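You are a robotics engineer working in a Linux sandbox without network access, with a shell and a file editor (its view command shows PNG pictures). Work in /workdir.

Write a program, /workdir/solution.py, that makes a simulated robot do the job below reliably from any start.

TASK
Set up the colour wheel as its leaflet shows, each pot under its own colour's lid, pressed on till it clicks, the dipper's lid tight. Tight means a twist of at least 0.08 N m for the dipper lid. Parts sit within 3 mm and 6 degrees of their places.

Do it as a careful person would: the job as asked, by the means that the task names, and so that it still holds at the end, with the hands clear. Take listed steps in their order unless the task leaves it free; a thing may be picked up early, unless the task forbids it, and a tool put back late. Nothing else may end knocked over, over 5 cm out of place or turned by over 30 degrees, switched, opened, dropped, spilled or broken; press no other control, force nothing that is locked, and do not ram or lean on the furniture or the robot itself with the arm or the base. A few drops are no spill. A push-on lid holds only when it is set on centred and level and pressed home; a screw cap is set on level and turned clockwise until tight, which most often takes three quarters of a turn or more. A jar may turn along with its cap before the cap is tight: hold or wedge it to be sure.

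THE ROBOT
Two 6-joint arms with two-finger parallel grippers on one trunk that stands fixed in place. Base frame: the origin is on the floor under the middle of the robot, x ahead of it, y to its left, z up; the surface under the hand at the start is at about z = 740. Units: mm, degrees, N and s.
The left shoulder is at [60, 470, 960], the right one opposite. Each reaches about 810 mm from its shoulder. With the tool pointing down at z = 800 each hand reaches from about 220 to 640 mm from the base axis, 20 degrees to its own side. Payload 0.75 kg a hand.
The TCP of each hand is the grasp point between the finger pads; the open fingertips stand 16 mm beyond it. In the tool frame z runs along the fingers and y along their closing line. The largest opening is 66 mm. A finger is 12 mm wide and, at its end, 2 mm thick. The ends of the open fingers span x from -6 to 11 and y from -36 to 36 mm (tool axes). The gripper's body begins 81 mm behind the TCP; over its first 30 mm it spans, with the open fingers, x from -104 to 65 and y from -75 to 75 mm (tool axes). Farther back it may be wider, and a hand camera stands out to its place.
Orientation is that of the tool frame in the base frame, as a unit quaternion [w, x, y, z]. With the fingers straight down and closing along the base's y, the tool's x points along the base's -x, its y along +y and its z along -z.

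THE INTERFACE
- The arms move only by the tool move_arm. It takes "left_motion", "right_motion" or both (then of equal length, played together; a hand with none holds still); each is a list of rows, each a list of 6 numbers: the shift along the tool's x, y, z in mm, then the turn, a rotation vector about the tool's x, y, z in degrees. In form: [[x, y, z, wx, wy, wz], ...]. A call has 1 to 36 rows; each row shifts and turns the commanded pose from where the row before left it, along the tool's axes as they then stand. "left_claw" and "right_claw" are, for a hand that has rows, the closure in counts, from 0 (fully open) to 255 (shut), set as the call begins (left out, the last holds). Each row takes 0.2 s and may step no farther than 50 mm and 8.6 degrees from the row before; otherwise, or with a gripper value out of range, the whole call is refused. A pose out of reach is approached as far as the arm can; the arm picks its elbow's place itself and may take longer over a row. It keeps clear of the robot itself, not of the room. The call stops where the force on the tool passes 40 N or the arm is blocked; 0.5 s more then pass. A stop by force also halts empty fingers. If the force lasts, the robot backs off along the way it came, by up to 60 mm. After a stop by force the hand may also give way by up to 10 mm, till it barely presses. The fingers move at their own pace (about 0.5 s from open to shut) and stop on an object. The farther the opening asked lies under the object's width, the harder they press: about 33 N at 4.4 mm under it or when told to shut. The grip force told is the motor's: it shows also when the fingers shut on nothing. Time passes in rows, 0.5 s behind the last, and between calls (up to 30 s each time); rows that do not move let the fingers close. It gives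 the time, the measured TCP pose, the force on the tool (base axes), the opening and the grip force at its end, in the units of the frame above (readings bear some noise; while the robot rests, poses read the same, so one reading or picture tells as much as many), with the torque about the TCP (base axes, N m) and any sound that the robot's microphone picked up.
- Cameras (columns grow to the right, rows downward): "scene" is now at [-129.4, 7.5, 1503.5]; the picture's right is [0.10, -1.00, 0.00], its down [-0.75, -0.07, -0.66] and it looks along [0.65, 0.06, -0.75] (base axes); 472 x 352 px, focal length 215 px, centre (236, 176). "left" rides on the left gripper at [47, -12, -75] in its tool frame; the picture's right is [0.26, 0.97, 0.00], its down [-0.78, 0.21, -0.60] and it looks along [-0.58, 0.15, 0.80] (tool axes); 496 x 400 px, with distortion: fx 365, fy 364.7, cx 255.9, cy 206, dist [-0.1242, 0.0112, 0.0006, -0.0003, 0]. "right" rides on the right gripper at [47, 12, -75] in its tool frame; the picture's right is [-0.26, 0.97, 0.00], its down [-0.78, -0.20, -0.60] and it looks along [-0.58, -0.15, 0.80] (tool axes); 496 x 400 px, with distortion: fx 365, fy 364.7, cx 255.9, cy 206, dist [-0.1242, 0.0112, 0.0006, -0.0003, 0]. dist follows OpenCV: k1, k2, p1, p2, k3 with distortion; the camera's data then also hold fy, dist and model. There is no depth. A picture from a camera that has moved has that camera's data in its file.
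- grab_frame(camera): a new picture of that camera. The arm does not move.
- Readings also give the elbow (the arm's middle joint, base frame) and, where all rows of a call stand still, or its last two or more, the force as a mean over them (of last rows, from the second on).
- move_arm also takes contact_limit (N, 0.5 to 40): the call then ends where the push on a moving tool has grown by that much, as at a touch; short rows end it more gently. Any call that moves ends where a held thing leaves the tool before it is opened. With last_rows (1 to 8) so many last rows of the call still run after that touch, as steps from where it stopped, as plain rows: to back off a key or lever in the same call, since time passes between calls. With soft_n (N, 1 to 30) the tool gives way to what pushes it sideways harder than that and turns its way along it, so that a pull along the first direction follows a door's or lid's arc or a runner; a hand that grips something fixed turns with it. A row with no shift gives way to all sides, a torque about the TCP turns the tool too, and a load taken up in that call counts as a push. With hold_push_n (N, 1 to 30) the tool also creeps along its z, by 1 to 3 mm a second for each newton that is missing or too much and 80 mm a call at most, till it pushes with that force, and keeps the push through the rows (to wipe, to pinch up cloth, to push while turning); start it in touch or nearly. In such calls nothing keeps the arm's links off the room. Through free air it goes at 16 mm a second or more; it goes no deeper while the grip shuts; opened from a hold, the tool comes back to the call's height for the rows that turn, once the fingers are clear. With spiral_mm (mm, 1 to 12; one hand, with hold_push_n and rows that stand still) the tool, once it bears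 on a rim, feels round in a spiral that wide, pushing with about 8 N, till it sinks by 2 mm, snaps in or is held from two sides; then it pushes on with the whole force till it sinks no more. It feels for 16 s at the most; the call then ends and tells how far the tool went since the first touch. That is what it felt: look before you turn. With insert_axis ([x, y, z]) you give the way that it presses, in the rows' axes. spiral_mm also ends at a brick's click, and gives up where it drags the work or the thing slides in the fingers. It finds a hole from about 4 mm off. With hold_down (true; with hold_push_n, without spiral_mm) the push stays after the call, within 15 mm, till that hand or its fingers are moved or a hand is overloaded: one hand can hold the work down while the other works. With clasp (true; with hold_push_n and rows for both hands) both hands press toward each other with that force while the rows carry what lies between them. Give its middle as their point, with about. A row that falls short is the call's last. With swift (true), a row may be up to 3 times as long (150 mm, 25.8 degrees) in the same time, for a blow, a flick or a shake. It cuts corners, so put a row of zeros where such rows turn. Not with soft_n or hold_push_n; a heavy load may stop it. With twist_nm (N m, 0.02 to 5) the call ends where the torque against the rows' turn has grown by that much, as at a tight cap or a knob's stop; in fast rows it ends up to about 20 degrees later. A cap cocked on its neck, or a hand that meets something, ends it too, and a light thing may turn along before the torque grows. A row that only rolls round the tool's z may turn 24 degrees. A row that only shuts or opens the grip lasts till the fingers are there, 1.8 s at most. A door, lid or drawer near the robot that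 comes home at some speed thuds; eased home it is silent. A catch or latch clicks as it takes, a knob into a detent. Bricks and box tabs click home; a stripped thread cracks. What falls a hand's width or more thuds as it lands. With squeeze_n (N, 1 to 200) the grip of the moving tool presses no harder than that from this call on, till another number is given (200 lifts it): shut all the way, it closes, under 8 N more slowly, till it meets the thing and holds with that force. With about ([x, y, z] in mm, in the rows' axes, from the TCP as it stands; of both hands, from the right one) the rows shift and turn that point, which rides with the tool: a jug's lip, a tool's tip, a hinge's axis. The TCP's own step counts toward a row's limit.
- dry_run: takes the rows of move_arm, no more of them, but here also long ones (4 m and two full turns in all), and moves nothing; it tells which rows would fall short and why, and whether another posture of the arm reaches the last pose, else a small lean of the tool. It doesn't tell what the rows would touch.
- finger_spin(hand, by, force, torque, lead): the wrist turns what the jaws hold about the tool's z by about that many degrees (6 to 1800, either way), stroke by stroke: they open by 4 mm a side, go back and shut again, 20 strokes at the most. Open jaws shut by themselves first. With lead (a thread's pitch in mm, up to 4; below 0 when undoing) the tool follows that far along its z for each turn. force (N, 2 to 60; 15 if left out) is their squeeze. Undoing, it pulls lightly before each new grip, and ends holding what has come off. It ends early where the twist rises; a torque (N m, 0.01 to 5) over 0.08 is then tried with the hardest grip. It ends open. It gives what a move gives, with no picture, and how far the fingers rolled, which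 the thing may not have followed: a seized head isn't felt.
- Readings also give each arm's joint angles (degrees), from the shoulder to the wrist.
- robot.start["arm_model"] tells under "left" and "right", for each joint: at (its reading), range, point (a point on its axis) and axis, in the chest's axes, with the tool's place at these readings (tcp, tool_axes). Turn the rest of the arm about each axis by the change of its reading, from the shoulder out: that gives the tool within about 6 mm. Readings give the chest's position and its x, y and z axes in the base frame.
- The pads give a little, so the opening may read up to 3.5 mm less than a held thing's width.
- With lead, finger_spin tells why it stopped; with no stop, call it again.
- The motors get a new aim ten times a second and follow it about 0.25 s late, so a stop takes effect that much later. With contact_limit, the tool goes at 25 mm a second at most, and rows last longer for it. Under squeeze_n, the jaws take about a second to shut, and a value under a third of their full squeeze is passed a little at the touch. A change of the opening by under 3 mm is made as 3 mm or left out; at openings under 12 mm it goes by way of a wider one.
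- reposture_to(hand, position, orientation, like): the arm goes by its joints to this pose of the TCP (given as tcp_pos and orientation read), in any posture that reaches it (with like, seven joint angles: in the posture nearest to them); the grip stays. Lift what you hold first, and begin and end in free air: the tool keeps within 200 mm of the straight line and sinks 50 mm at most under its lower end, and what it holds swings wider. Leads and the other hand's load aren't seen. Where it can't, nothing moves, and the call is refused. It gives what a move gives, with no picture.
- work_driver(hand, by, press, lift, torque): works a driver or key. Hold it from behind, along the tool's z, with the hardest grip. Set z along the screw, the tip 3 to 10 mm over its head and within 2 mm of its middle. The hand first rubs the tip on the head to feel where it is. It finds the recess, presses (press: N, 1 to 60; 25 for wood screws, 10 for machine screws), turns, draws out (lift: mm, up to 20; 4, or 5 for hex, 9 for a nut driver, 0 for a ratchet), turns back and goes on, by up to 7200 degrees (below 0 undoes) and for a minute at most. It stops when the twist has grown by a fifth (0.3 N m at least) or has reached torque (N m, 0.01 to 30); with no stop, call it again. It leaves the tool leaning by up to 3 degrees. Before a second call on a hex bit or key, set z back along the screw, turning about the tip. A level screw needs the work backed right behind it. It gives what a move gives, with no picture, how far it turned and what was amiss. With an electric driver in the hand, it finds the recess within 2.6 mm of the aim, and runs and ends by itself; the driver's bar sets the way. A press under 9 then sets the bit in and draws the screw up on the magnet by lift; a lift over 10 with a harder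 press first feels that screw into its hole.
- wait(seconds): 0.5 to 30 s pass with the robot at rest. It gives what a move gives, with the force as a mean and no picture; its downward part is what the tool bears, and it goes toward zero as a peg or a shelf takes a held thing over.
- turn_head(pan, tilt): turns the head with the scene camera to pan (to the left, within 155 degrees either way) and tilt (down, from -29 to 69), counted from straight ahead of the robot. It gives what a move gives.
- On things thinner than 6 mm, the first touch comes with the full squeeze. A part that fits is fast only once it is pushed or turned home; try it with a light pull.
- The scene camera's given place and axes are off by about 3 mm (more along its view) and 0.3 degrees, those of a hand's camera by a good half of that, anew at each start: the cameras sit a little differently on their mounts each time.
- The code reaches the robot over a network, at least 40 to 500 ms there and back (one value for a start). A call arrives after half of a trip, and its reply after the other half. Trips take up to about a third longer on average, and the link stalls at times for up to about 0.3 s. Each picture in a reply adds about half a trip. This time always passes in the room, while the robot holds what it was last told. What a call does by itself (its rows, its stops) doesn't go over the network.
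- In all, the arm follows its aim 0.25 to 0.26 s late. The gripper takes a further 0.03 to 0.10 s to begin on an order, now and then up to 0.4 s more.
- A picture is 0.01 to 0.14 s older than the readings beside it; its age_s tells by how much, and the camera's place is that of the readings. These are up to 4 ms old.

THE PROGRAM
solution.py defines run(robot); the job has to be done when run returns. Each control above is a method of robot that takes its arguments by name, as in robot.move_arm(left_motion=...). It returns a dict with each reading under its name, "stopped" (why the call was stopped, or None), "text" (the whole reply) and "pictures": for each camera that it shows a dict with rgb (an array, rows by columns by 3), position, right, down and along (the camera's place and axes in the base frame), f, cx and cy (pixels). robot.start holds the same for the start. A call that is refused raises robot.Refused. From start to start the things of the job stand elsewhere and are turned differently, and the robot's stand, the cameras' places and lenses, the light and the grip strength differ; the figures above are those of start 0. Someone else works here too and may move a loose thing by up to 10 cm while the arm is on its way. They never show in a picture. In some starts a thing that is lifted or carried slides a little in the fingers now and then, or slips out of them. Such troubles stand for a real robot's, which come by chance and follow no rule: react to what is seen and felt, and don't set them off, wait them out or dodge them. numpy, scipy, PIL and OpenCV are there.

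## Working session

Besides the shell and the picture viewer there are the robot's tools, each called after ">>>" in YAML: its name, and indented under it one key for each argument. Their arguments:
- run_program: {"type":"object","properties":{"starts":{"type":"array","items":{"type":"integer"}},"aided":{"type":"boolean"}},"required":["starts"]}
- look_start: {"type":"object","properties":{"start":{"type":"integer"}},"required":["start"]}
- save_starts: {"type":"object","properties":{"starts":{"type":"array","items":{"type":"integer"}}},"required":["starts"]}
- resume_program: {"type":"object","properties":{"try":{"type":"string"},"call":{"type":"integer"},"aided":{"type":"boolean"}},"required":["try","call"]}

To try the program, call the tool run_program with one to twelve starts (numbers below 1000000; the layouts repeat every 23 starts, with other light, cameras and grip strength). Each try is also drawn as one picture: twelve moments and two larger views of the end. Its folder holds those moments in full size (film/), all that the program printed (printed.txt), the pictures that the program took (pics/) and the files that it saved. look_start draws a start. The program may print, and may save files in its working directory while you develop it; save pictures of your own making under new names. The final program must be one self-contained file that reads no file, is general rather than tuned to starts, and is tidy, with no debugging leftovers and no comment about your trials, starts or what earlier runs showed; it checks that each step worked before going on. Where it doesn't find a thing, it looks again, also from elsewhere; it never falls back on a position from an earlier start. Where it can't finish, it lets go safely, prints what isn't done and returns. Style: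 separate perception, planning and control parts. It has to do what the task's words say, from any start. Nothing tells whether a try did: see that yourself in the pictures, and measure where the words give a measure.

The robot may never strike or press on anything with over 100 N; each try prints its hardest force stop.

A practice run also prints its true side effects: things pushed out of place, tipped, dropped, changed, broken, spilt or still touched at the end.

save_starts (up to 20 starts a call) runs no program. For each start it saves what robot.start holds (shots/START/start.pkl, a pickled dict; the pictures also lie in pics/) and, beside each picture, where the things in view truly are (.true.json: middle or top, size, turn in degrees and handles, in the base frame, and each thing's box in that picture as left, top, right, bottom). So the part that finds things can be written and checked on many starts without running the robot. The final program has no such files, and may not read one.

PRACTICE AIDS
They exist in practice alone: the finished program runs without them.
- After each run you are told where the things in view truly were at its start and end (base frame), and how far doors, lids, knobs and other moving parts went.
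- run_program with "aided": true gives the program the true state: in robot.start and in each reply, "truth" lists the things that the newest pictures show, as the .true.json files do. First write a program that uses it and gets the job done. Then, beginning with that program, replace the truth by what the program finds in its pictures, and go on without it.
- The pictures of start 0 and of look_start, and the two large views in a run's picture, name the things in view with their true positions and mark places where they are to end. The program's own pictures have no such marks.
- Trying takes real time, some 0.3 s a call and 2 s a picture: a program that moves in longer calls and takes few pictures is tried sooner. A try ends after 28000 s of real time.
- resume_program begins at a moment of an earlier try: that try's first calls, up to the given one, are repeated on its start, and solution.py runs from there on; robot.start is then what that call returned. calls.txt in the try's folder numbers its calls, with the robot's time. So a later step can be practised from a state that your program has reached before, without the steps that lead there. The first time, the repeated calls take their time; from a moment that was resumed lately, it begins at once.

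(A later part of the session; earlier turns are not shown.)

```bash
cd /workdir; cat src/d_plan.py
```

```text
# ======================================================================================
# Planning: what stands where, and where the hand fits
# ======================================================================================

SAFE_Z = 824.0
STANDOFF = 50.0
HOVER = 43.0


@lru_cache(maxsize=None)
def hand_shape(opening):
    """Points over the hand in the tool frame, and the margin that each should keep."""
    z = np.array([16.5, 12, 6, 0, -8, -16, -26, -36, -48, -60, -70, -81.0])
    rear, front, thick = -1.7 + 0.36 * (z - 16.5), 8.2 - 0.2 * (z - 16.5), 2.4 - 0.43 * (z - 16.5)
    corners = [(rear, 0 * z), (front, 0 * z), (rear, thick), ((rear + front) / 2, thick), (front, thick)]
    fingers = [np.c_[x, side * (opening / 2 + out), z] for x, out in corners for side in (-1, 1)]
    x, y = (a.ravel() for a in np.meshgrid(np.linspace(-104, 65, 12), np.linspace(-75, 75, 11)))
    rim = (np.abs(y) == 75) | (x == -104) | (x == 65)
    body = [np.c_[x, y, np.full(len(x), -81.0)], np.c_[x, y, np.full(len(x), -111.0)][rim]]
    camera = [[x, y, -69.0] for x in (52.0, 66.0) for y in (-22.0, -8.0, 8.0, 22.0)]
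    wrist = [ring(45.0, 8, z)[0] for z in (-160.0, -220.0)]
    points = np.vstack(fingers + body + [camera] + wrist)
    return points, 0.03 * (TIP[2] - points[:, 2])


def part_shape(kind):
    """Points on the edges of a part, in its own frame."""
    return np.vstack([ring(kind.radius, 16, z)[0] for z in (0.0, -kind.height)])


def seat_of(part):
    """Pose of a part that sits in its place, in the wheel's frame; lids are just laid on."""
    if part.colour:
        height = POT.height + (LID_LAID if part.kind is LID else 0.0)
        return upright(WELL_RING * well_direction(part.colour) + (height - WELL_DEPTH) * UP)
    height = DIPPER.height + (CAP_LAID if part.kind is CAP else 0.0)
    return frame(turn_z(np.pi / 6), (height - WELL_DEPTH) * UP)


def sits(pose, seat):
    """Whether a part in that pose sits well in a seat."""
    off = pose[:3, 3] - seat[:3, 3]
    return np.hypot(*off[:2]) < 2.8 and abs(off[2]) < 2.8 and tilt_of(pose) < rad(5)


def base_of(part):
    """The part that a lid closes; None for other parts."""
    return {LID: Part(POT, part.colour), CAP: THE_DIPPER}.get(part.kind)


class Table:
    """The mat, the wheel, the loose parts and the parts that sit in the wheel."""

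    def __init__(self, mat, wheel):
        self.mat, self.wheel = mat, wheel
        self.loose = {}
        self.seated = {}

    def poses(self):
        return {**self.loose, **{part: self.wheel @ seat for part, seat in self.seated.items()}}

    def seat(self, part):
        """Where a part is to be laid; a lid goes where the part that it closes really sits."""
        seat = seat_of(part)
        if base_of(part) in self.seated:
            seat[:2, 3] = self.seated[base_of(part)][:2, 3]
        return self.wheel @ seat

    def sunk(self, part, points):
        """How deep points of a part lie under the ground, or in another part that is seated or of its colour."""
        depths = self.floor(points, -4.0) - WELL_DEPTH * (self.off_wheel(points) < 0) - points[..., 2]
        for other, pose in self.poses().items():
            if other != part and (other in self.seated or other.colour == part.colour):
                x, y, z = np.moveaxis(apply(inverse(pose), points), -1, 0)
                inside = np.min([other.kind.width / 2 - np.hypot(x, y), -z, other.kind.height + z], 0)
                depths = np.maximum(depths, inside)
        return depths

    def allows(self, part, pose):
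        """Whether a part could be in that pose, given the other parts and what lies under it."""
        edges, middle = apply(pose, part_shape(part.kind)), middle_of(part.kind, pose)
        return bool(self.sunk(part, edges).max() < 4.0 and self.sunk(part, middle) < 2.5)

    def hiding(self, part, middle, eye):
        """Points over each of the other parts that may hide a part from an eye, if its middle is there."""
        return [apply(pose, part_shape(other.kind)) for other, pose in self.poses().items()
                if other != part and np.linalg.norm(pose[:3, 3] - middle) < 100 and pose[2, 3] > middle[2] + 1.5
                and (eye - middle)[:2] @ (pose[:3, 3] - middle)[:2] > 0]

    def empty_wells(self):
        return [colour for colour in COLOURS if Part(POT, colour) not in self.seated]

    def on_mat(self, points):
        """Points in the mat's frame."""
        return apply(inverse(self.mat), points)

    def off_mat(self, points):
        """How far outside the mat's edge the points lie; negative over it."""
        return (np.abs(self.on_mat(points)[..., :2]) - MAT_HALF).max(-1)

    def off_wheel(self, points):
        return np.linalg.norm(points[..., :2] - self.wheel[:2, 3], axis=-1) - WHEEL_RADIUS

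    def holds(self, points):
        """Whether the points lie over the part of the table that can be worked on."""
        local = self.on_mat(points)
        return (points[..., 0] > STAND_FRONT) & (local[..., 0] < MAT_HALF[0] + 10) & (np.abs(local[..., 1]) < 560)

    def floor(self, points, margin=0.0):
        """Height of what lies under the points, or within a margin of them."""
        return np.where(self.off_wheel(points) < margin, WHEEL_Z,
                        np.where(self.off_mat(points) < margin, MAT_Z, TABLE_Z))

    def settled(self, kind, pose):
        """A part's pose, set squarely on what lies under it if it nearly stands or lies so."""
        tilt = tilt_of(pose) - wrap(tilt_of(pose), np.pi / 2)
        rotation, middle = turn_z(heading(pose[:3, 2])) @ turn_y(tilt), middle_of(kind, pose)
        square = frame(rotation, middle + kind.height / 2 * rotation[:, 2])
        gap = apply(square, part_shape(kind))[:, 2].min() - self.floor(middle)
        if abs(tilt - tilt_of(pose)) < rad(5 if self.off_wheel(middle) < 0 else 10) and abs(gap) < 2.8:
            return shifted(square, -gap * UP)
        return stance(pose[:3, 3], pose[:3, 2])

    def skyline(self, points):
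        """Height of the highest thing near each point.  Loose parts get the wider berth."""
        heights = np.where(points[:, 0] < STAND_FRONT + 12, STAND_TOP, np.maximum(self.floor(points, 12.0), MAT_Z))
        for part, pose in self.poses().items():
            distances = np.linalg.norm((points - middle_of(part.kind, pose))[:, :2], axis=1)
            near = distances < part.kind.radius + (28 if part in self.loose else 12)
            heights = np.maximum(heights, near * apply(pose, part_shape(part.kind))[:, 2].max())
        return heights

    def room(self, points, margins=0.0, without=()):
        """Least distance from the points to a part, the robot's stand or the leaflet, which leans
        back behind the mat; negative if they dig into what lies under them."""
        if (points[:, 2] + 2 - 2 * margins < self.floor(points)).any():
            return -1.0
        leaflet = MAT_HALF[0] + 15 + 0.3 * (points[:, 2] - TABLE_Z) - self.on_mat(points)[:, 0]
        stand = np.maximum(points[:, 0] - STAND_FRONT, points[:, 2] - STAND_TOP) - 2 * margins
        room = (np.minimum(leaflet, stand) - margins).min()
        middle = points.mean(0)
        for part, pose in self.poses().items():
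            if part not in without and np.linalg.norm(pose[:2, 3] - middle[:2]) < 220:
                local = (points - pose[:3, 3]) @ pose[:3, :3]
                aside = np.hypot(local[:, 0], local[:, 1]) - part.kind.radius
                beyond = np.maximum(local[:, 2], -part.kind.height - local[:, 2])
                room = min(room, (np.hypot(np.maximum(aside, 0), np.maximum(beyond, 0)) - margins).min())
        return room

    def free_spots(self, part):
        """Poses in which a part could stand with room round it, those between the arms first."""
        others = np.array([pose[:2, 3] for other, pose in self.poses().items() if other != part] or [[0, 0]])
        spots = []
        for x in -MAT_HALF[0] + np.array([-100.0, -50.0, 45.0, 100.0, 160.0]):
            for y in np.arange(-360.0, 361.0, 40.0):
                spot = apply(self.mat, [x, y, 0.0])
                spot[2] = self.floor(spot) + part.kind.height
                room = min(np.linalg.norm(others - spot[:2], axis=1).min() - 20, self.off_wheel(spot))
                if room > part.kind.radius + 20:
                    spots.append(upright(spot))
        return sorted(spots, key=lambda spot: abs(spot[1, 3]) + 2 * abs(spot[0, 3] - 330))


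def lift_needed(arm, tool):
    """How far the tool has to rise till the hand and its load are higher than any part can be."""
    return max(0.0, SAFE_Z - apply(tool, arm.shape())[:, 2].min())


def swinging(arm, start, goal, most_turn, least_count):
    """The tool's rotations on its way from one pose to another.  They follow the joints, which keeps the
    wrist from stretching out."""
    first, last = arm.chain.solve(start), arm.chain.solve(goal)
    count = int(max(least_count, np.abs(last - first)[3:].max() / most_turn)) + 2
    return [arm.chain.pose(angles)[:3, :3] for angles in np.linspace(first, last, count)]


def crossing(arm, goal):
    """Poses that lead straight from above the tool to above the goal, clear of all parts."""
    def raised(tool):
        return shifted(tool, lift_needed(arm, tool) * UP)

    start, goal = raised(arm.pose), raised(goal)
    rotations = swinging(arm, start, goal, 0.5, np.linalg.norm(goal[:3, 3] - start[:3, 3]) / 150)
    return [raised(frame(*pose)) for pose in zip(rotations, np.linspace(start[:3, 3], goal[:3, 3], len(rotations)))]


def skirting(start, gate, goal, radius):
    """A level way that leads round a circle about the origin to a gate and from there straight to the
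    goal: a cost, which is highest inside the circle, the way's corners, and how far along it they lie."""
    band = np.linspace(start, gate, 16)
    for _ in range(100):
        band[1:-1] = (band[:-2] + band[2:]) / 2
        band = unit(band) * np.maximum(np.linalg.norm(band, axis=1, keepdims=True), radius)
    corners = np.vstack([start, band, goal])
    lengths = np.r_[0.0, np.linalg.norm(np.diff(corners, axis=0), axis=1).cumsum()]
    return lengths[-1] + 4 * (lengths[-1] - lengths[-2]), corners, lengths


def carrying(arm, table, goal):
    """A crossing with a load.  It keeps low and, as far as the arm reaches, beside the wheel, so that a
    part that slips has a short fall onto flat ground, where it is just clear of the fingers."""
    gap = arm.load.kind.depth + arm.load.kind.inset + 3
    centre, level = table.wheel[:2, 3], min(arm.pose[2, 3], goal[2, 3])
    start, end = arm.pose[:2, 3] - centre, goal[:2, 3] - centre
    radius = min(WHEEL_RADIUS + arm.load.kind.radius + 20, np.linalg.norm([start, end], axis=1).max())
    ways = [skirting(start, gate, end, radius) for gate in (end, start, *ring(radius, 16)[0][:, :2])]
    paths = []
    for _, corners, lengths in sorted(ways, key=lambda way: way[0]):
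        rotations = swinging(arm, arm.pose, goal, 0.15, lengths[-1] / 25)
        stations = np.linspace(0, lengths[-1], len(rotations))
        xs, ys = (np.interp(stations, lengths, values) for values in (centre + corners).T)
        tools = [frame(rotation, [x, y, level]) for rotation, x, y in zip(rotations, xs, ys)]
        shapes = [apply(tool, arm.shape()) for tool in tools]
        lifts = np.array([(table.skyline(points) + gap - points[:, 2]).max() for points in shapes])
        paths.append([shifted(tool, max(0.0, lift) * UP) for tool, lift in zip(tools, maximum_filter1d(lifts, 3))])
        if all(map(arm.reaches, paths[-1])):
            return paths[-1]
    return min([*paths, crossing(arm, goal)], key=lambda path: max(map(arm.overreach, path)))


def parking(arm):
    return frame(attitude(0.0, 0.0), arm.chain.shoulder + [230.0, 0.0, -10.0])


def survey_spots(table, sweep):
    """Points to look at, row by row; each of three sweeps covers the gaps of those before it."""
    xs, ys = (((-225, -75, 75), range(340, -341, -170)), ((-225, -75, 75), range(-425, 426, 170)),
              ((-290, -150, 0), range(480, -481, -120)))[sweep]
    return [apply(table.mat, [x, y, 8.0]) for row, y in enumerate(ys) for x in xs[::-1 if row % 2 else 1]]


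def viewpoint(arm, table, target, distance, yaw=0.0, pitch=0.0, roll=0.0, high=0.15):
    """A tool pose, clear of everything, from which the hand's camera sees the target `high` of
    its focal length above the picture's middle.  None if the arm has no such pose."""
    spot = apply(arm.mount, distance * unit(np.array([0.0, -high, 1.0])))
    points, margins = hand_shape(FULL_OPENING)
    for extra in rad(np.arange(0, 75, 3)):
        rotation = attitude(heading(target - arm.chain.shoulder) + yaw, pitch + extra) @ turn_z(roll)
        tool = frame(rotation, target - rotation @ spot)
        tool = shifted(tool, lift_needed(arm, tool) * UP)
        if arm.reaches(tool, rad(22)) and table.room(apply(tool, points), margins) > 10:
            return tool
    return None


# ======================================================================================
# Planning: grasps and ways to the wheel
# ======================================================================================

SPINS = rad(np.arange(0, 360, 10))
# How far the fingers lean in a grasp and, at the end of the reach, how far short of a part's middle they pinch.
LEANS = rad([-46, -38, -25, -12, 0, 8, 16, 22, 27, 31, 35, 40, 45, 50, 55, 55, 55, 57])
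SHORTFALLS = np.r_[np.zeros(len(LEANS) - 3), 4.0, 8.0, 10.0]
SEATING_LEANS = np.flatnonzero((LEANS > rad(-15)) & (LEANS < rad(42)))
SEATING_COSTS = (np.maximum(0.0, LEANS[:, None] - rad(22)) / rad(6)) ** 2
RESTING_COST = 4.0
MOST_DROP = 6.0
STROKE = rad(90)
WELL_SLACK = WELL_RADIUS - 6.0

Move = namedtuple("Move", "cost arm grasp goal")
NO_MOVE = Move(np.inf, None, None, None)
Drag = namedtuple("Drag", "cost arm tool shift blockers")


def grasp_on(kind, spin, lean, shortfall=0.0):
    """Pose of the tool in a part's frame."""
    rotation, pinch = attitude(spin, lean), -kind.depth * UP - shortfall * direction(spin)
    return frame(rotation, pinch - rotation @ (TIP + [4 * np.sin(lean), 0.0, -kind.inset]))


def strain(arm, tool):
    """How awkward a pose is for the arm's joints; inf if it is out of reach.  A nearly straight
    elbow counts extra, for there the readings are least to be trusted."""
    if not arm.reaches(tool):
        return np.inf
    _, lean, bend, twist, wrist, roll = np.degrees(arm.chain.solve(tool))
    pitch = np.degrees(np.arccos(min(1.0, -tool[2, 2])))
    excesses = ((lean - 76) / 2, (45 - bend) / 16, (28 - bend) / 3, (30 - wrist) / 10, (pitch - 15) / 18)
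    return sum(max(0.0, excess) ** 2 for excess in excesses) + (twist / 60) ** 2 + (roll / 120) ** 2


def room_round(table, part, tool, extra=0.0):
    """The room that the open hand has round a part, in this pose and on its way in."""
    points, margins = hand_shape(part.kind.opening + extra)
    points = np.vstack([apply(backed(tool, distance), points) for distance in (0.0, 15.0)])
    return table.room(points, np.r_[margins, margins], (part, base_of(part)))


def opening_for(table, part, tool):
    """The opening with which to come down on a part: the wider, the more room the hand has to spare."""
    extras = (extra for extra in (8.0, 4.0) if room_round(table, part, tool, 2 * extra) > 4)
    return part.kind.opening + next(extras, 0.0)


def effort(arm, table, part, tool):
    """How awkward it is to have the open hand round a part in this pose; inf if it can't be."""
    cost, off = strain(arm, tool), backed(tool, STANDOFF)
    if not (np.isfinite(cost) and arm.reaches(off) and arm.reaches(shifted(off, HOVER * UP))):
        return np.inf
    room = room_round(table, part, tool)
    return cost + (max(0.0, 8 - room) / 2.5) ** 2 if room > 1.0 else np.inf


def spin_costs(table, pose):
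    """What each spin of a grasp costs.  Near the table the jaws should close level, which leaves
    only two good spins for a part that leans or lies there."""
    level = rad(15 if table.off_wheel(pose[:3, 3]) > 0 else 60) < tilt_of(pose) < rad(165)
    return 10.0 * level * (np.abs(np.sin(SPINS)) > 0.01)


def efforts(arm, table, part, pose, leans):
    """The effort of the better grasps on a part that stands so, by lean and spin."""
    costs, extras = np.full((len(LEANS), len(SPINS)), np.inf), spin_costs(table, pose)
    for i in leans:
        tools = [pose @ grasp_on(part.kind, spin, LEANS[i], SHORTFALLS[i]) for spin in SPINS]
        for least, j in sorted((strain(arm, tool) + extras[j], j) for j, tool in enumerate(tools)):
            if least < costs[i].min() + (3.0 if part.kind is DIPPER else 0.0):
                costs[i, j] = effort(arm, table, part, tools[j]) + extras[j]
    return costs + SHORTFALLS[:, None] / 2


def best_move(arm, part, taking, giving, goal):
    """Pairs the efforts of taking a part and of giving it up.  A round part may be given up at
    any spin; the dipper's foot fits only every sixth of a turn."""
    period = len(SPINS) // 6 if part.kind is DIPPER else 1
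    giving = giving.reshape(len(LEANS), -1, period).min(1)
    costs = taking + np.tile(giving, len(SPINS) // period) + (np.minimum(LEANS, 0)[:, None] / 0.6) ** 2
    i, j = np.unravel_index(costs.argmin(), costs.shape)
    return Move(costs[i, j], arm, grasp_on(part.kind, SPINS[j], LEANS[i], SHORTFALLS[i]), goal)


def usable(costs):
    return np.flatnonzero(np.isfinite(costs).any(1))


def cheapest(moves):
    return min([NO_MOVE, *moves], key=lambda move: move.cost)


def plan_move(arms, table, part, direct=True):
    """The next move of a loose part: to its seat (goal None) or, where no hand can well take it
    there, to a spot from which one can.  Its cost is that of the whole way; inf if there is none.
    A tipped dipper is stood up first, for only then does the turn of its foot show."""
    direct = direct and not (part is THE_DIPPER and tilt_of(table.loose[part]) > TIPPED)
    seat = shifted(table.seat(part), (0.0 if base_of(part) else MOST_DROP) * UP)
    taking = {arm: efforts(arm, table, part, table.loose[part], range(len(LEANS))) for arm in arms}
    seating = {arm: efforts(arm, table, part, seat, SEATING_LEANS) + SEATING_COSTS for arm in arms}
    best = cheapest(best_move(arm, part, taking[arm], seating[arm], None) for arm in arms if direct)
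    least = RESTING_COST + min(c.min() for c in taking.values()) + min(c.min() for c in seating.values())
    for count, spot in enumerate(table.free_spots(part) if np.isfinite(least) else ()):
        if best.cost < least + 1.0 + count / 4:
            break
        resting = {arm: efforts(arm, table, part, spot, np.union1d(usable(taking[arm]), usable(seating[arm])))
                   for arm in arms}
        first = cheapest(best_move(arm, part, taking[arm], resting[arm], spot) for arm in arms)
        second = cheapest(best_move(arm, part, resting[arm], seating[arm], None) for arm in arms)
        best = cheapest([best, first._replace(cost=first.cost + second.cost + RESTING_COST)])
    if lies(table.loose[part]) and min(c.min() for c in taking.values()) > 8.0:
        shift = plan_lying_move(arms, table, part)
        return shift if np.isfinite(shift.cost) else best
    return best


def plan_lying_move(arms, table, part):
    """A move for a part that lies or stands on its head.  It is laid where a hand can slant onto its top to stand
    it up or, failing that, stood on its head where a hand can slant onto it to lay it down."""
    def easiest(arm, pose, grasp, most_extra=0.0):
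        grasps = [frame(turn_z(spin), 0.0) @ grasp for spin in SPINS]
        return cheapest(Move(effort(arm, table, part, pose @ grasp) + extra, arm, grasp, pose)
                        for grasp, extra in zip(grasps, spin_costs(table, pose)) if extra <= most_extra)

    def handiest(poses, grasp, count):
        moves = [cheapest(easiest(arm, pose, grasp) for arm in arms) for pose in poses]
        return [move for move in sorted(moves, key=lambda move: move.cost)[:count] if move.arm]

    kind, spots, under = part.kind, table.free_spots(part), upside_down(part.kind)
    lying = [stance(spot[:3, 3] + (kind.radius - kind.height) * UP, -direction(yaw))
             for spot in spots for yaw in rad([-60, -30, 0, 30, 60])]
    next_moves = handiest(lying, grasp_on(kind, 0.0, rad(-38)), 12)
    next_moves += [move._replace(cost=move.cost + 30.0)
                   for move in handiest([spot @ under for spot in spots[:20]], under @ grasp_on(kind, 0.0, rad(52)), 4)]
    grasps = [grasp_on(kind._replace(depth=depth), 0.0, lean) for lean in rad([-105, -90, -75, -60, 75, 90, 105])
              for depth in np.arange(kind.depth, 0.7 * kind.height, 6.5)]
    grasps += [under @ grasp_on(kind, 0.0, lean) for lean in rad([-40, 0, 20, 35, 45, 52])]
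    takes = [(easiest(arm, table.loose[part], grasp, np.inf), grasp) for arm in arms for grasp in grasps]
    return cheapest(Move(take.cost + easiest(take.arm, later.goal, grasp).cost + later.cost,
                         take.arm, take.grasp, later.goal)
                    for take, grasp in takes if take.arm for later in next_moves)


def shut_in(arms, table, part):
    """Whether a part that can be taken now will be hard to take once those before it are seated."""
    def ease(state):
        return min(efforts(arm, state, part, table.loose[part], range(len(LEANS))).min() for arm in arms)

    later = Table(table.mat, table.wheel)
    later.seated = {other: seat_of(other) for other in STEPS[:STEPS.index(part)]}
    later.loose = {other: pose for other, pose in table.loose.items() if other not in later.seated}
    return table.off_wheel(table.loose[part][:3, 3]) < 150 and ease(later) > ease(table) + 3.0


def blocker_of(arms, table, part):
    """A loose neighbour that keeps the hands from a part and can itself be moved; None if none."""
    def distance(other):
        return np.linalg.norm(table.loose[other][:3, 3] - table.loose[part][:3, 3])

    for other in sorted(table.loose, key=distance)[1:4]:
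        cleared = copy.copy(table)
        cleared.loose = {key: pose for key, pose in table.loose.items() if key != other}
        if plan_move(arms, cleared, part).arm and plan_move(arms, table, other, direct=False).arm:
            return other
    return None


def plan_release(arm, table, goal, drops, most_turn=np.pi):
    """The tool's pose for letting go of the arm's load at one of `drops` above a goal, turned no
    farther than `most_turn` from how it is now; None if there is none."""
    part = arm.load
    spins = SPINS[::len(SPINS) // 6] if part.kind is DIPPER else SPINS
    if lies(goal) and not overturned(goal):
        spins = np.array([0.5, 1.5]) * np.pi - heading(arm.held[1, :3])
    options = [(drop / 3, shifted(goal, drop * UP) @ frame(turn_z(spin), 0.0) @ inverse(arm.held))
               for drop in drops for spin in spins]
    costs = [extra + effort(arm, table, part, tool) if np.linalg.norm(step_between(arm.pose, tool)[3:]) <= most_turn
             else np.inf for extra, tool in options]
    return options[int(np.argmin(costs))][1] if np.isfinite(min(costs)) else None


def plan_riddance(arm, table):
    """The tool's pose in which its load, turned as it is, just touches a free spot; None if there is none."""
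    lowest = apply(frame(arm.pose[:3, :3], 0.0), arm.shape())[:, 2].min()
    tools = [frame(arm.pose[:3, :3], np.r_[spot[:2, 3], table.floor(spot[:3, 3]) + 2 - lowest])
             for spot in table.free_spots(arm.load)]
    return next(filter(arm.reaches, tools), None)


def seats_in_reach(arms, wheel, most_lean):
    """Whether every well has a hand that can bring a pot over it with fingers that lean no farther."""
    def reached(top):
        return any(arm.reaches(shifted(grasp_on(POT, heading(top - arm.chain.shoulder), lean), top))
                   for arm in arms for lean in (0.0, most_lean / 2, most_lean))

    return all(reached((wheel @ seat_of(Part(POT, colour)))[:3, 3] + MOST_DROP * UP) for colour in COLOURS)


def plan_drag(arms, table):
    """The shortest drag, by shut fingers in an empty well, that brings all wells within reach.
    It goes along the well's own direction, which leaves the wheel's turn as it is.  None if there is none."""
    points, margins = hand_shape(0.0)
    drags = []
    for colour in table.empty_wells():
        way = table.wheel[:3, :3] @ well_direction(colour)
        length = next((length for length in range(15, 121, 5)
                       if seats_in_reach(arms, shifted(table.wheel, length * way), rad(33))), None)
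        if length is None or table.off_mat(table.wheel[:3, 3] + length * way) > -WHEEL_RADIUS:
            continue
        path = table.wheel[:2, 3] + np.linspace(0, length, 9)[:, None] * way[:2]
        blockers = [part for part, pose in table.loose.items()
                    if np.linalg.norm(path - pose[:2, 3], axis=1).min() < WHEEL_RADIUS + part.kind.radius + 8]
        well = table.wheel[:3, 3] + WELL_RING * way - 7 * UP
        for arm in arms:
            for lean in rad([0, 8, 16, 24]):
                rotation = attitude(heading(well - arm.chain.shoulder), lean)
                tool = frame(rotation, well - rotation @ TIP)
                if table.room(apply(shifted(tool, 8 * UP), points), margins) > 4:
                    cost = strain(arm, tool) + length / 3 + 6 * len(blockers)
                    drags.append(Drag(cost, arm, tool, (length + WELL_SLACK) * way, blockers))
    return min((drag for drag in drags if np.isfinite(drag.cost)), key=lambda drag: drag.cost, default=None)


def hovering(tool):
    """A pose above a place of release, from which the camera sees past the load onto its seat."""
    return shifted(tool, HOVER * UP - tool[:3, :3] @ [17.0, 0.0, 40.0] * [1, 1, 0])


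def plan_strokes(arms, table, cap):
    """The arm, and the tool's poses along a clockwise stroke, for screwing a cap that stands so."""
    strokes = []
    for arm in arms:
        spins = heading(cap[:3, 3] - arm.chain.shoulder) + np.linspace(STROKE / 2, -STROKE / 2, 19)
        for lean in LEANS[LEANS > 0]:
            tools = [upright(cap[:3, 3]) @ grasp_on(CAP, spin, lean) for spin in spins]
            strokes.append((max(effort(arm, table, THE_CAP, tool) for tool in tools[::6]), arm, tools))
    cost, arm, tools = min(strokes, key=lambda stroke: stroke[0])
    return (arm, tools) if np.isfinite(cost) else (None, None)
```

```bash
cd /workdir; cat src/e_arm.py src/f_job.py
```

```text
# ======================================================================================
# Control: one arm
# ======================================================================================

SAG = rad([0.0, 0.5, 0.0, 0.0, 0.0, 0.0])
SPARE = rad([5.0, 0.7, 5.0, 5.0, 5.0, 5.0])
STIFFNESS = 1000 * np.array([60.0, 240.0, 250.0, 25.0, 110.0, 10.0])
MOST_ERROR = np.r_[[4.0] * 3, [rad(0.8)] * 3]


def read_pose(reply, hand):
    w, x, y, z = reply[hand + "_orientation"]
    return frame(Rotation.from_quat([x, y, z, w]).as_matrix(), reply[hand + "_tcp_pos"])


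def claw_for(opening):
    return int(np.clip(round(np.interp(opening, (0, 14, 56.2, FULL_OPENING), (255, 200, 40, 0))), 0, 255))


class Slipped(Exception):
    """The load has left the fingers."""


class Arm:
    """Moves an arm to true poses.  Its joints stick and lag, so the aim of each is led past
    its goal by an amount that is learnt on the way."""

    def __init__(self, robot, hand):
        self.robot, self.hand = robot, hand
        self.side = 1 if hand == "left" else -1
        self._read_model(robot.start)
        self.chain = self.read_chain
        picture = robot.start["pictures"][hand]
        self.mount = inverse(read_pose(robot.start, hand)) @ camera_pose(picture)
        self.heard = ""
        self.load, self.held = None, np.eye(4)  # the part in the hand, and its pose in the tool's frame
        self._take(robot.start)
        self.command = self.read_chain.pose(self.angles)
        self.bias = np.zeros(6)
        self.play = rad([0.28, 0.75, 0.35, 0.15, 0.2, 0.28])

    def _read_model(self, start):
        model = start["arm_model"][self.hand]
        chest = frame(np.array(start.get("chest axes", np.eye(3)), float).T, start.get("chest position", (0, 0, 960)))
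        self.joints = [j for j, (low, high) in enumerate(model["range"]) if high > low]
        points = apply(chest, model["point"])[self.joints]
        tool = chest @ frame(nearest_rotation(np.array(model["tool_axes"]).T), model["tcp"])
        corners = np.array([points[1], points[2], points[4], tool[:3, 3]])
        self.read_chain = Chain(points[1], np.linalg.norm(np.diff(corners, axis=0), axis=1))
        angles = self.read_chain.solve(tool)
        axes = np.array(model["axis"])[self.joints] @ chest[:3, :3].T
        self.senses = np.sign((self.read_chain.links(angles)[0] * axes).sum(1))
        self.origins = angles - self.senses * rad(model["at"])[self.joints]
        self.limits = np.sort(self.origins[:, None] + self.senses[:, None] * rad(model["range"])[self.joints], 1)

    def _take(self, reply):
        """Takes over a reply's readings; the tool's pose refines the coarse joint angles."""
        self.reply = reply
        self.heard += str(reply.get("heard", ""))
        self.opening = reply[self.hand + "_gripper_width"]
        angles = self.origins + self.senses * rad(reply[self.hand + "_joint angles"])[self.joints]
        weights = np.r_[[1 / 0.12] * 3, [1 / rad(0.05)] * 3]
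        slopes = self.read_chain.jacobian(angles) * weights[:, None]
        error = step_between(self.read_chain.pose(angles), read_pose(reply, self.hand)) * weights
        self.angles = angles + np.linalg.solve(slopes.T @ slopes + np.eye(6) / rad(0.04) ** 2, slopes.T @ error)

    @property
    def pose(self):
        return self.chain.pose(self.angles)

    def overreach(self, pose, bend=rad(16)):
        """How far a pose takes the worst joint past what is good for it: the elbow and the wrist
        should stay bent, and no joint should be at its end."""
        angles, (low, high) = self.chain.solve(pose), self.limits.T
        return max(bend - angles[2], rad(9) - angles[4], abs(angles[3]) - rad(130),
                   (np.maximum(low - angles, angles - high) + SPARE).max())

    def reaches(self, pose, bend=rad(16)):
        return bool(self.overreach(pose, bend) < 0)

    def load_shape(self):
        """A list of the load's points in the tool's frame; empty without a load."""
        return [apply(self.held, part_shape(self.load.kind))] if self.load else []

    def shape(self):
        """Points over the hand and its load, in the tool's frame."""
        return np.vstack([hand_shape(FULL_OPENING)[0], *self.load_shape()])

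    def picture(self):
        return self.robot.grab_frame(camera=self.hand)["pictures"][self.hand]

    def view(self, picture=None):
        """A new view from the hand's camera, with the fingers marked as covering it."""
        view = View(picture or self.picture(), self.pose @ self.mount)
        view.hide_fingers(self.pose, self.opening)
        return view

    def within_range(self, command):
        """A command with no joint past its end, where the robot would drop a part of it untold."""
        low, high = self.limits.T
        return self.read_chain.pose(np.clip(self.read_chain.solve(command), low + rad(0.1), high - rad(0.1)))

    def send(self, commands, rest=0, opening=None, **options):
        """Plays a list of commanded poses, one row each, then rests for some rows.  False if
        the arm was stopped or fell short."""
        poses = [self.command]
        for goal in map(self.within_range, commands):
            start, step = poses[-1], step_between(poses[-1], goal)
            count = int(max(np.linalg.norm(step[:3]) / 48, np.linalg.norm(step[3:]) / rad(8.3))) + 1
            poses += [nudged(start, step * (k + 1) / count) for k in range(count)]
        poses += [poses[-1]] * rest
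        if opening is not None:
            options[self.hand + "_claw"] = claw_for(opening)
        for first in range(0, len(poses) - 1, 36):
            part = poses[first:first + 37]
            steps = [inverse(a) @ b for a, b in zip(part, part[1:])]
            rows = [np.r_[s[:3, 3], np.degrees(turn_of(s[:3, :3]))].round(4).tolist() for s in steps]
            self._take(self.robot.move_arm(**{self.hand + "_motion": rows}, **options))
            reached = self.read_chain.pose(self.angles)
            short = "out of reach" in self.reply["text"] and np.linalg.norm((reached - part[-1])[:3, 3]) > 20
            halted = self.reply["stopped"] or short
            self.command = reached if halted else part[-1]
            if self.load and self.opening < self.load.kind.width - 4:
                raise Slipped()
            if halted:
                return False
        return True

    def command_for(self, angles, way):
        """The command that brings the joints to these angles, each coming that way (-1, 0, 1)."""
        return nudged(self.read_chain.pose(angles + way * self.play - SAG), self.bias)

    def levers(self, angles, point):
        """How a point of the tool moves with each joint."""
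        slopes = self.chain.jacobian(angles)
        return slopes[:3] + np.cross(slopes[3:].T, self.chain.pose(angles)[:3, :3] @ point).T

    def pushing(self, angles, point, force, way=np.zeros(6)):
        """The command with which a point of the tool, held up at these angles, pushes down with
        a force.  The shoulder is on its way down; the other joints come the given way."""
        give = self.levers(angles, point).T @ (-force * UP) / STIFFNESS
        return self.command_for(angles + give, np.where(np.arange(6) == 1, 1.0, way))

    def grip(self, opening, squeeze=200.0):
        self.send([], rest=4, opening=opening, squeeze_n=squeeze)

    def relax(self):
        """Eases the push off whatever the hand bears on, without lifting the hand."""
        step = step_between(self.command, self.pushing(self.angles, TIP, 0.0))
        self.send([nudged(self.command, share * step) for share in (0.35, 0.7, 1.0)])

    def bearing(self):
        """The rotation about the upright whose x points from the shoulder to the tool."""
        return turn_z(heading(self.pose[:3, 3] - self.chain.shoulder))

    def lead(self, path):
        """Commands that draw the sticking joints along a list of joint angles, and the way in
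        which each joint goes last."""
        commands, at, way = [], self.angles, np.zeros(6)
        for angles in path:
            moves = np.abs(angles - at) > rad(0.03)
            way = np.where(moves, np.sign(angles - at), way)
            at = np.where(moves, angles, at)
            commands.append(self.command_for(at, way))
        return commands, way

    def trace(self, goals, speed):
        """Joint angles, a row apart, along straight lines through the goals at `speed` mm/s."""
        path, start = [], self.pose
        for goal in goals:
            step = step_between(start, goal)
            length = max(np.linalg.norm(step[:3]), 250 * np.linalg.norm(step[3:]))
            count = int(length / (0.2 * speed)) + 1
            shares = np.arange(1, count + 1) / count
            if goal is goals[-1] and length / count > 5:
                shares = np.r_[shares[:-1], 1 - np.array([0.45, 0.15, 0.0]) / count]
            path += [self.chain.solve(nudged(start, step * share)) for share in shares]
            start = goal
        return path

    def follow(self, path, learn=True, **options):
        commands, way = self.lead(path)
        done = self.send(commands, **options)
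        if done and learn and np.allclose(self.command, commands[-1], atol=0.01):
            error = step_between(self.pose, self.chain.pose(path[-1]))
            self.bias = self.bias + 0.3 * np.clip(error, -MOST_ERROR, MOST_ERROR)
            levers = self.chain.jacobian(self.angles)[:3, :2]
            self.play[:2] += 0.15 * way[:2] * np.clip(error[:3] @ levers / (levers ** 2).sum(0), -0.006, 0.006)
        return done

    def move(self, *goals, speed=150.0, **options):
        """Moves through the goals in free air."""
        return self.follow(self.trace(goals, speed), **options)

    def settle(self, goal, point=np.zeros(3), level=0.7, height=1.5, tries=6, learn=True):
        """Homes in on a goal till a point of the tool is within the bounds.  Gives what is left."""
        for attempt in range(tries + 1):
            error = apply(goal, point) - apply(self.pose, point)
            if attempt == tries or (np.hypot(*error[:2]) < level and abs(error[2]) < height):
                return error
            levers = self.levers(self.angles, point)
            joints = [0, 1, 4]
            change = np.zeros(6)
            change[joints] = np.linalg.solve(levers[:, joints], error)
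            if np.abs(step_between(self.chain.pose(self.angles + change), goal)[3:]).max() < rad(1.0):
                self.follow([self.angles + change], learn)
            else:
                self.move(goal, speed=40.0, learn=learn)


# ======================================================================================
# The job: finding its bearings
# ======================================================================================

# Views of the wheel for calibration: distance, and the tool's yaw, pitch and roll in degrees.
CALIBRATION_VIEWS = ((300, 0, -10, 0), (240, 35, 5, 0), (330, 30, 0, 35), (220, 0, 12, -30), (250, -35, 5, 0),
                     (330, -30, 0, -35), (210, 0, 12, 30), (250, 0, 22, 0), (185, 0, 5, 0))
HEAD_POSES = ((0, 50), (0, 38), (25, 50), (-25, 50), (0, 62))


class Stuck(Exception):
    """The job can't go on."""


class Scout:
    """Moves the hands' cameras over the table and keeps the table's model up to date."""

    def __init__(self, robot):
        self.robot = robot
        self.arms = [Arm(robot, hand) for hand in HANDS]
        self.out = set(self.arms)  # the arms that aren't parked
        self.unsure = set()  # the loose parts that may have tumbled
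        self.table = None

    def travel(self, arm, goal, opening=FULL_OPENING):
        """Takes the tool up, across and down to the goal.  False if the arm was stopped."""
        for other in self.out - {arm}:
            self.park(other)
        self.out.add(arm)
        up, *across = carrying(arm, self.table, goal) if arm.load else crossing(arm, goal)
        return ((up[2, 3] < arm.pose[2, 3] + 3 or arm.move(up, speed=110.0))
                and arm.move(*across, speed=130.0 if arm.load else 220.0, opening=None if arm.load else opening)
                and (abs(across[-1][2, 3] - goal[2, 3]) < 1 or arm.move(goal, speed=110.0)))

    def park(self, arm):
        up, *across = crossing(arm, parking(arm))
        arm.move(up, speed=110.0)
        arm.move(*across, speed=220.0, opening=FULL_OPENING)
        self.out.discard(arm)

    def find_table(self):
        """Finds the wheel and the mat with the head's camera."""
        for arm in self.arms:
            self.park(arm)
        for pan, tilt in HEAD_POSES:
            self.robot.turn_head(pan=pan, tilt=tilt)
            picture = self.robot.grab_frame(camera="scene")["pictures"]["scene"]
            view = View(picture, camera_pose(picture))
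            wheel, contrast = search_wheel(view, upright(view.on_level(view.centre, WHEEL_Z)), 330)
            if contrast > 0.45:
                self.table = Table(search_mat(view, wheel[:3, 3]), wheel)
                return
        raise Stuck("the colour wheel was not found")

    def calibrate(self, arm):
        """Fits the arm's errors to views of the wheel, starting afresh if the wheel is moved.
        Gives what the fit was made from."""
        table, model = self.table, None
        for distance, *turns in CALIBRATION_VIEWS * 4:
            goal = viewpoint(arm, table, table.wheel[:3, 3], distance, *rad(turns))
            if goal is None or not self.travel(arm, goal):
                continue
            picture = arm.picture()
            if model is None:
                start = self.robot.start
                arm.mount = locate_camera([(start["pictures"][arm.hand], start[arm.hand + "_gripper_width"]),
                                           (picture, arm.opening)], arm.mount)
                model = ArmModel(arm.read_chain, arm.mount, [])
            view = arm.view(picture)
            seen = sight_bare_wheel(view, table.wheel, oriented=bool(model.sightings))
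            if seen is None:
                continue
            if np.linalg.norm(seen[:3, 3] - table.wheel[:3, 3]) > 35:
                model.sightings.clear()
            model.sightings.append((arm.angles, inverse(view.pose) @ seen))
            [truth], wheel, misfit = fit_arms([model], levelled(seen, WHEEL_Z))
            if misfit > 1.5:
                del model.sightings[:-1]
                table.wheel = levelled(seen, WHEEL_Z)
                continue
            (arm.chain, arm.mount), table.wheel = truth, wheel
            if len(model.sightings) == len(CALIBRATION_VIEWS):
                return model
        raise Stuck(f"the {arm.hand} hand's camera gave no steady view of the wheel")

    def calibrate_both(self):
        """Calibrates each arm, makes sure that both saw the wheel in one place, and fits them together."""
        models, wheels = {}, {}
        for arm in self.arms:
            models[arm], wheels[arm] = self.calibrate(arm), self.table.wheel
        for arm in self.arms * 3:
            moved = inverse(wheels[arm]) @ self.find_wheel(arm)
            if np.linalg.norm(moved[:3, 3]) < 3:
                break
            wheels[arm] = self.table.wheel
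            models[arm].sightings[:] = [(angles, seen @ moved) for angles, seen in models[arm].sightings]
        truths, self.table.wheel, _ = fit_arms(list(models.values()), levelled(self.table.wheel, WHEEL_Z))
        for arm, truth in zip(models, truths):
            arm.chain, arm.mount = truth

    def find_wheel(self, arm):
        """Looks for the wheel from above, and all round its last place if it isn't there."""
        table = self.table
        for offset in ((0, 0), (0, 90), (0, -90), (90, 0), (-90, 0)):
            goal = viewpoint(arm, table, table.wheel[:3, 3] + [*offset, 0], 300, pitch=rad(-15), high=0.1)
            if goal is not None and self.travel(arm, goal):
                view = arm.view()
                guess, _ = search_wheel(view, table.wheel, 140, table.empty_wells())
                if self.update_wheel(arm, view, guess, (10, 6, 3, 2), least=50):
                    return table.wheel
        raise Stuck("the colour wheel was lost")

    def update_wheel(self, arm, view, guess, spans=(6, 3, 2), least=12):
        """Fits the wheel near a guess, leaving out what parts cover.  False if it isn't there."""
        table = self.table
        view = view.without([apply(guess @ seat, part_shape(part.kind)) for part, seat in table.seated.items()]
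                            + [apply(pose, part_shape(part.kind)) for part, pose in table.loose.items()]
                            + [apply(arm.pose, points) for points in arm.load_shape()])
        outline = wheel_outline(table.empty_wells(), THE_DIPPER not in table.seated)
        if (pose := recognise_wheel(view, guess, outline, spans, least)) is not None:
            table.wheel = pose
        return pose is not None

    def look_down(self, point):
        """A view from high above a point, by the nearer hand that can give one; None if none can."""
        for arm in sorted(self.arms, key=lambda arm: -arm.side * point[1] - 40 * (arm in self.out)):
            goal = viewpoint(arm, self.table, point, 290, pitch=rad(-21), high=0.2)
            if goal is not None and self.travel(arm, goal):
                return arm.view()
        return None

    def survey(self):
        """Looks over the whole table: first for the mat's edges, then for all parts."""
        table = self.table
        views = [view for view in map(self.look_down, survey_spots(table, 0)) if view]
        doubt = doubt_of(8, 0.1, 0.02, 1.5)
        table.mat = fit_outline(views, table.mat, mat_outline(), (24, 12, 6, 3), doubt, slack=1.5).pose
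        table.loose = agree([sighting for view in views for sighting in sight_parts(view, table)])
        missing = [part for part in STEPS if part not in table.loose]
        gaps = survey_spots(table, 1) + survey_spots(table, 2)
        if missing and not any(found for _, found in self.search(missing, gaps)):
            raise Stuck(", ".join(f"the {part}" for part in missing if part not in table.loose) + " could not be found")

    def search(self, wanted, spots):
        """Looks at one spot after another and takes note of parts that have moved.  Yields each view,
        and whether the wanted parts have been found."""
        table, known, sightings = self.table, self.table.poses(), []
        for view in filter(None, map(self.look_down, spots)):
            sightings += [sighting for sighting in sight_parts(view, table) if not mistaken(sighting, known)]
            found = agree(sightings)
            table.loose.update({part: pose for part, pose in found.items() if part not in table.loose
                                or np.linalg.norm(pose[:3, 3] - table.loose[part][:3, 3]) > 10})
            for part in wanted:
                pose = recognise(view, part, table.loose[part]) if part in table.loose else None
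                if pose is not None and not mistaken(Sighting(part, view.eye, pose, 1.0), table.poses()):
                    table.loose[part] = found[part] = pose
            yield view, all(part in found for part in wanted)

    def look_round(self, point, count=3):
        """Close views of a point from some sides."""
        arm, views = max(self.arms, key=lambda arm: arm.side * point[1]), []
        for yaw in rad(40) * (np.arange(count) - (count - 1) / 2):
            goal = viewpoint(arm, self.table, point, 185, yaw, rad(-10), high=0.0)
            if goal is not None and self.travel(arm, goal):
                views.append(arm.view())
        return views

    def locate(self, part):
        """Makes sure where a loose part is, looking ever farther round its last place, and closely at
        whatever may be the part."""
        def found_among(points):
            for point in sorted(points, key=lambda point: np.linalg.norm(point - place)):
                tries = sum(np.linalg.norm(point - other) < 15 for other in examined)
                examined.append(point)
                if tries < 2 and self.examine(part, point, self.look_round(point, 3 + tries)):
                    return True
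            return False

        def on_wheel(point):
            return table.off_wheel(point) < part.kind.radius

        table, examined = self.table, []
        place, seat = (middle_of(part.kind, pose) for pose in (table.loose[part], table.seat(part)))
        if (part in self.unsure or on_wheel(place)) and found_among([place, seat] if on_wheel(place) else [place]):
            return
        spots = sorted((spot for sweep in range(3) for spot in survey_spots(table, sweep)),
                       key=lambda spot: np.linalg.norm(spot - place))
        for view, found in self.search([part], [place, *(place + ring(70.0, 4)[0]), *spots]):
            middle = middle_of(part.kind, table.loose[part])
            if found and (part in self.unsure or on_wheel(middle)) and found_among([middle]):
                return
            if found and not on_wheel(middle) and (part is not THE_DIPPER or self.locate_foot(self.look_round(middle))):
                return
            if found_among(traces_of(view, table, part)):
                return
        raise Stuck(f"the {part} could not be found")

    def examine(self, part, point, views):
        """Looks in close views for a part that may rest near a point in any way.  False if it isn't there."""
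        table = self.table
        if len(views) < 2 or (pose := find_pose(views, table, part, point)) is None:
            return False
        table.loose[part] = table.settled(part.kind, pose)
        return part is not THE_DIPPER or tilt_of(pose) > TIPPED or self.locate_foot(views)

    def locate_foot(self, views):
        """Finds out how the dipper's six-sided foot is turned.  False if the views don't agree."""
        sights = [(view, seen) for view in views
                  if (seen := recognise(view, THE_DIPPER, self.table.loose[THE_DIPPER])) is not None]
        if len(sights) < 2 or np.ptp([seen[:3, 3] for _, seen in sights], axis=0).max() > 5:
            return False
        pose = sights[-1][1]
        self.table.loose[THE_DIPPER] = frame(turn_onto(UP, pose[:3, 2]) @ turn_z(orient_dipper(sights)), pose[:3, 3])
        return True
```

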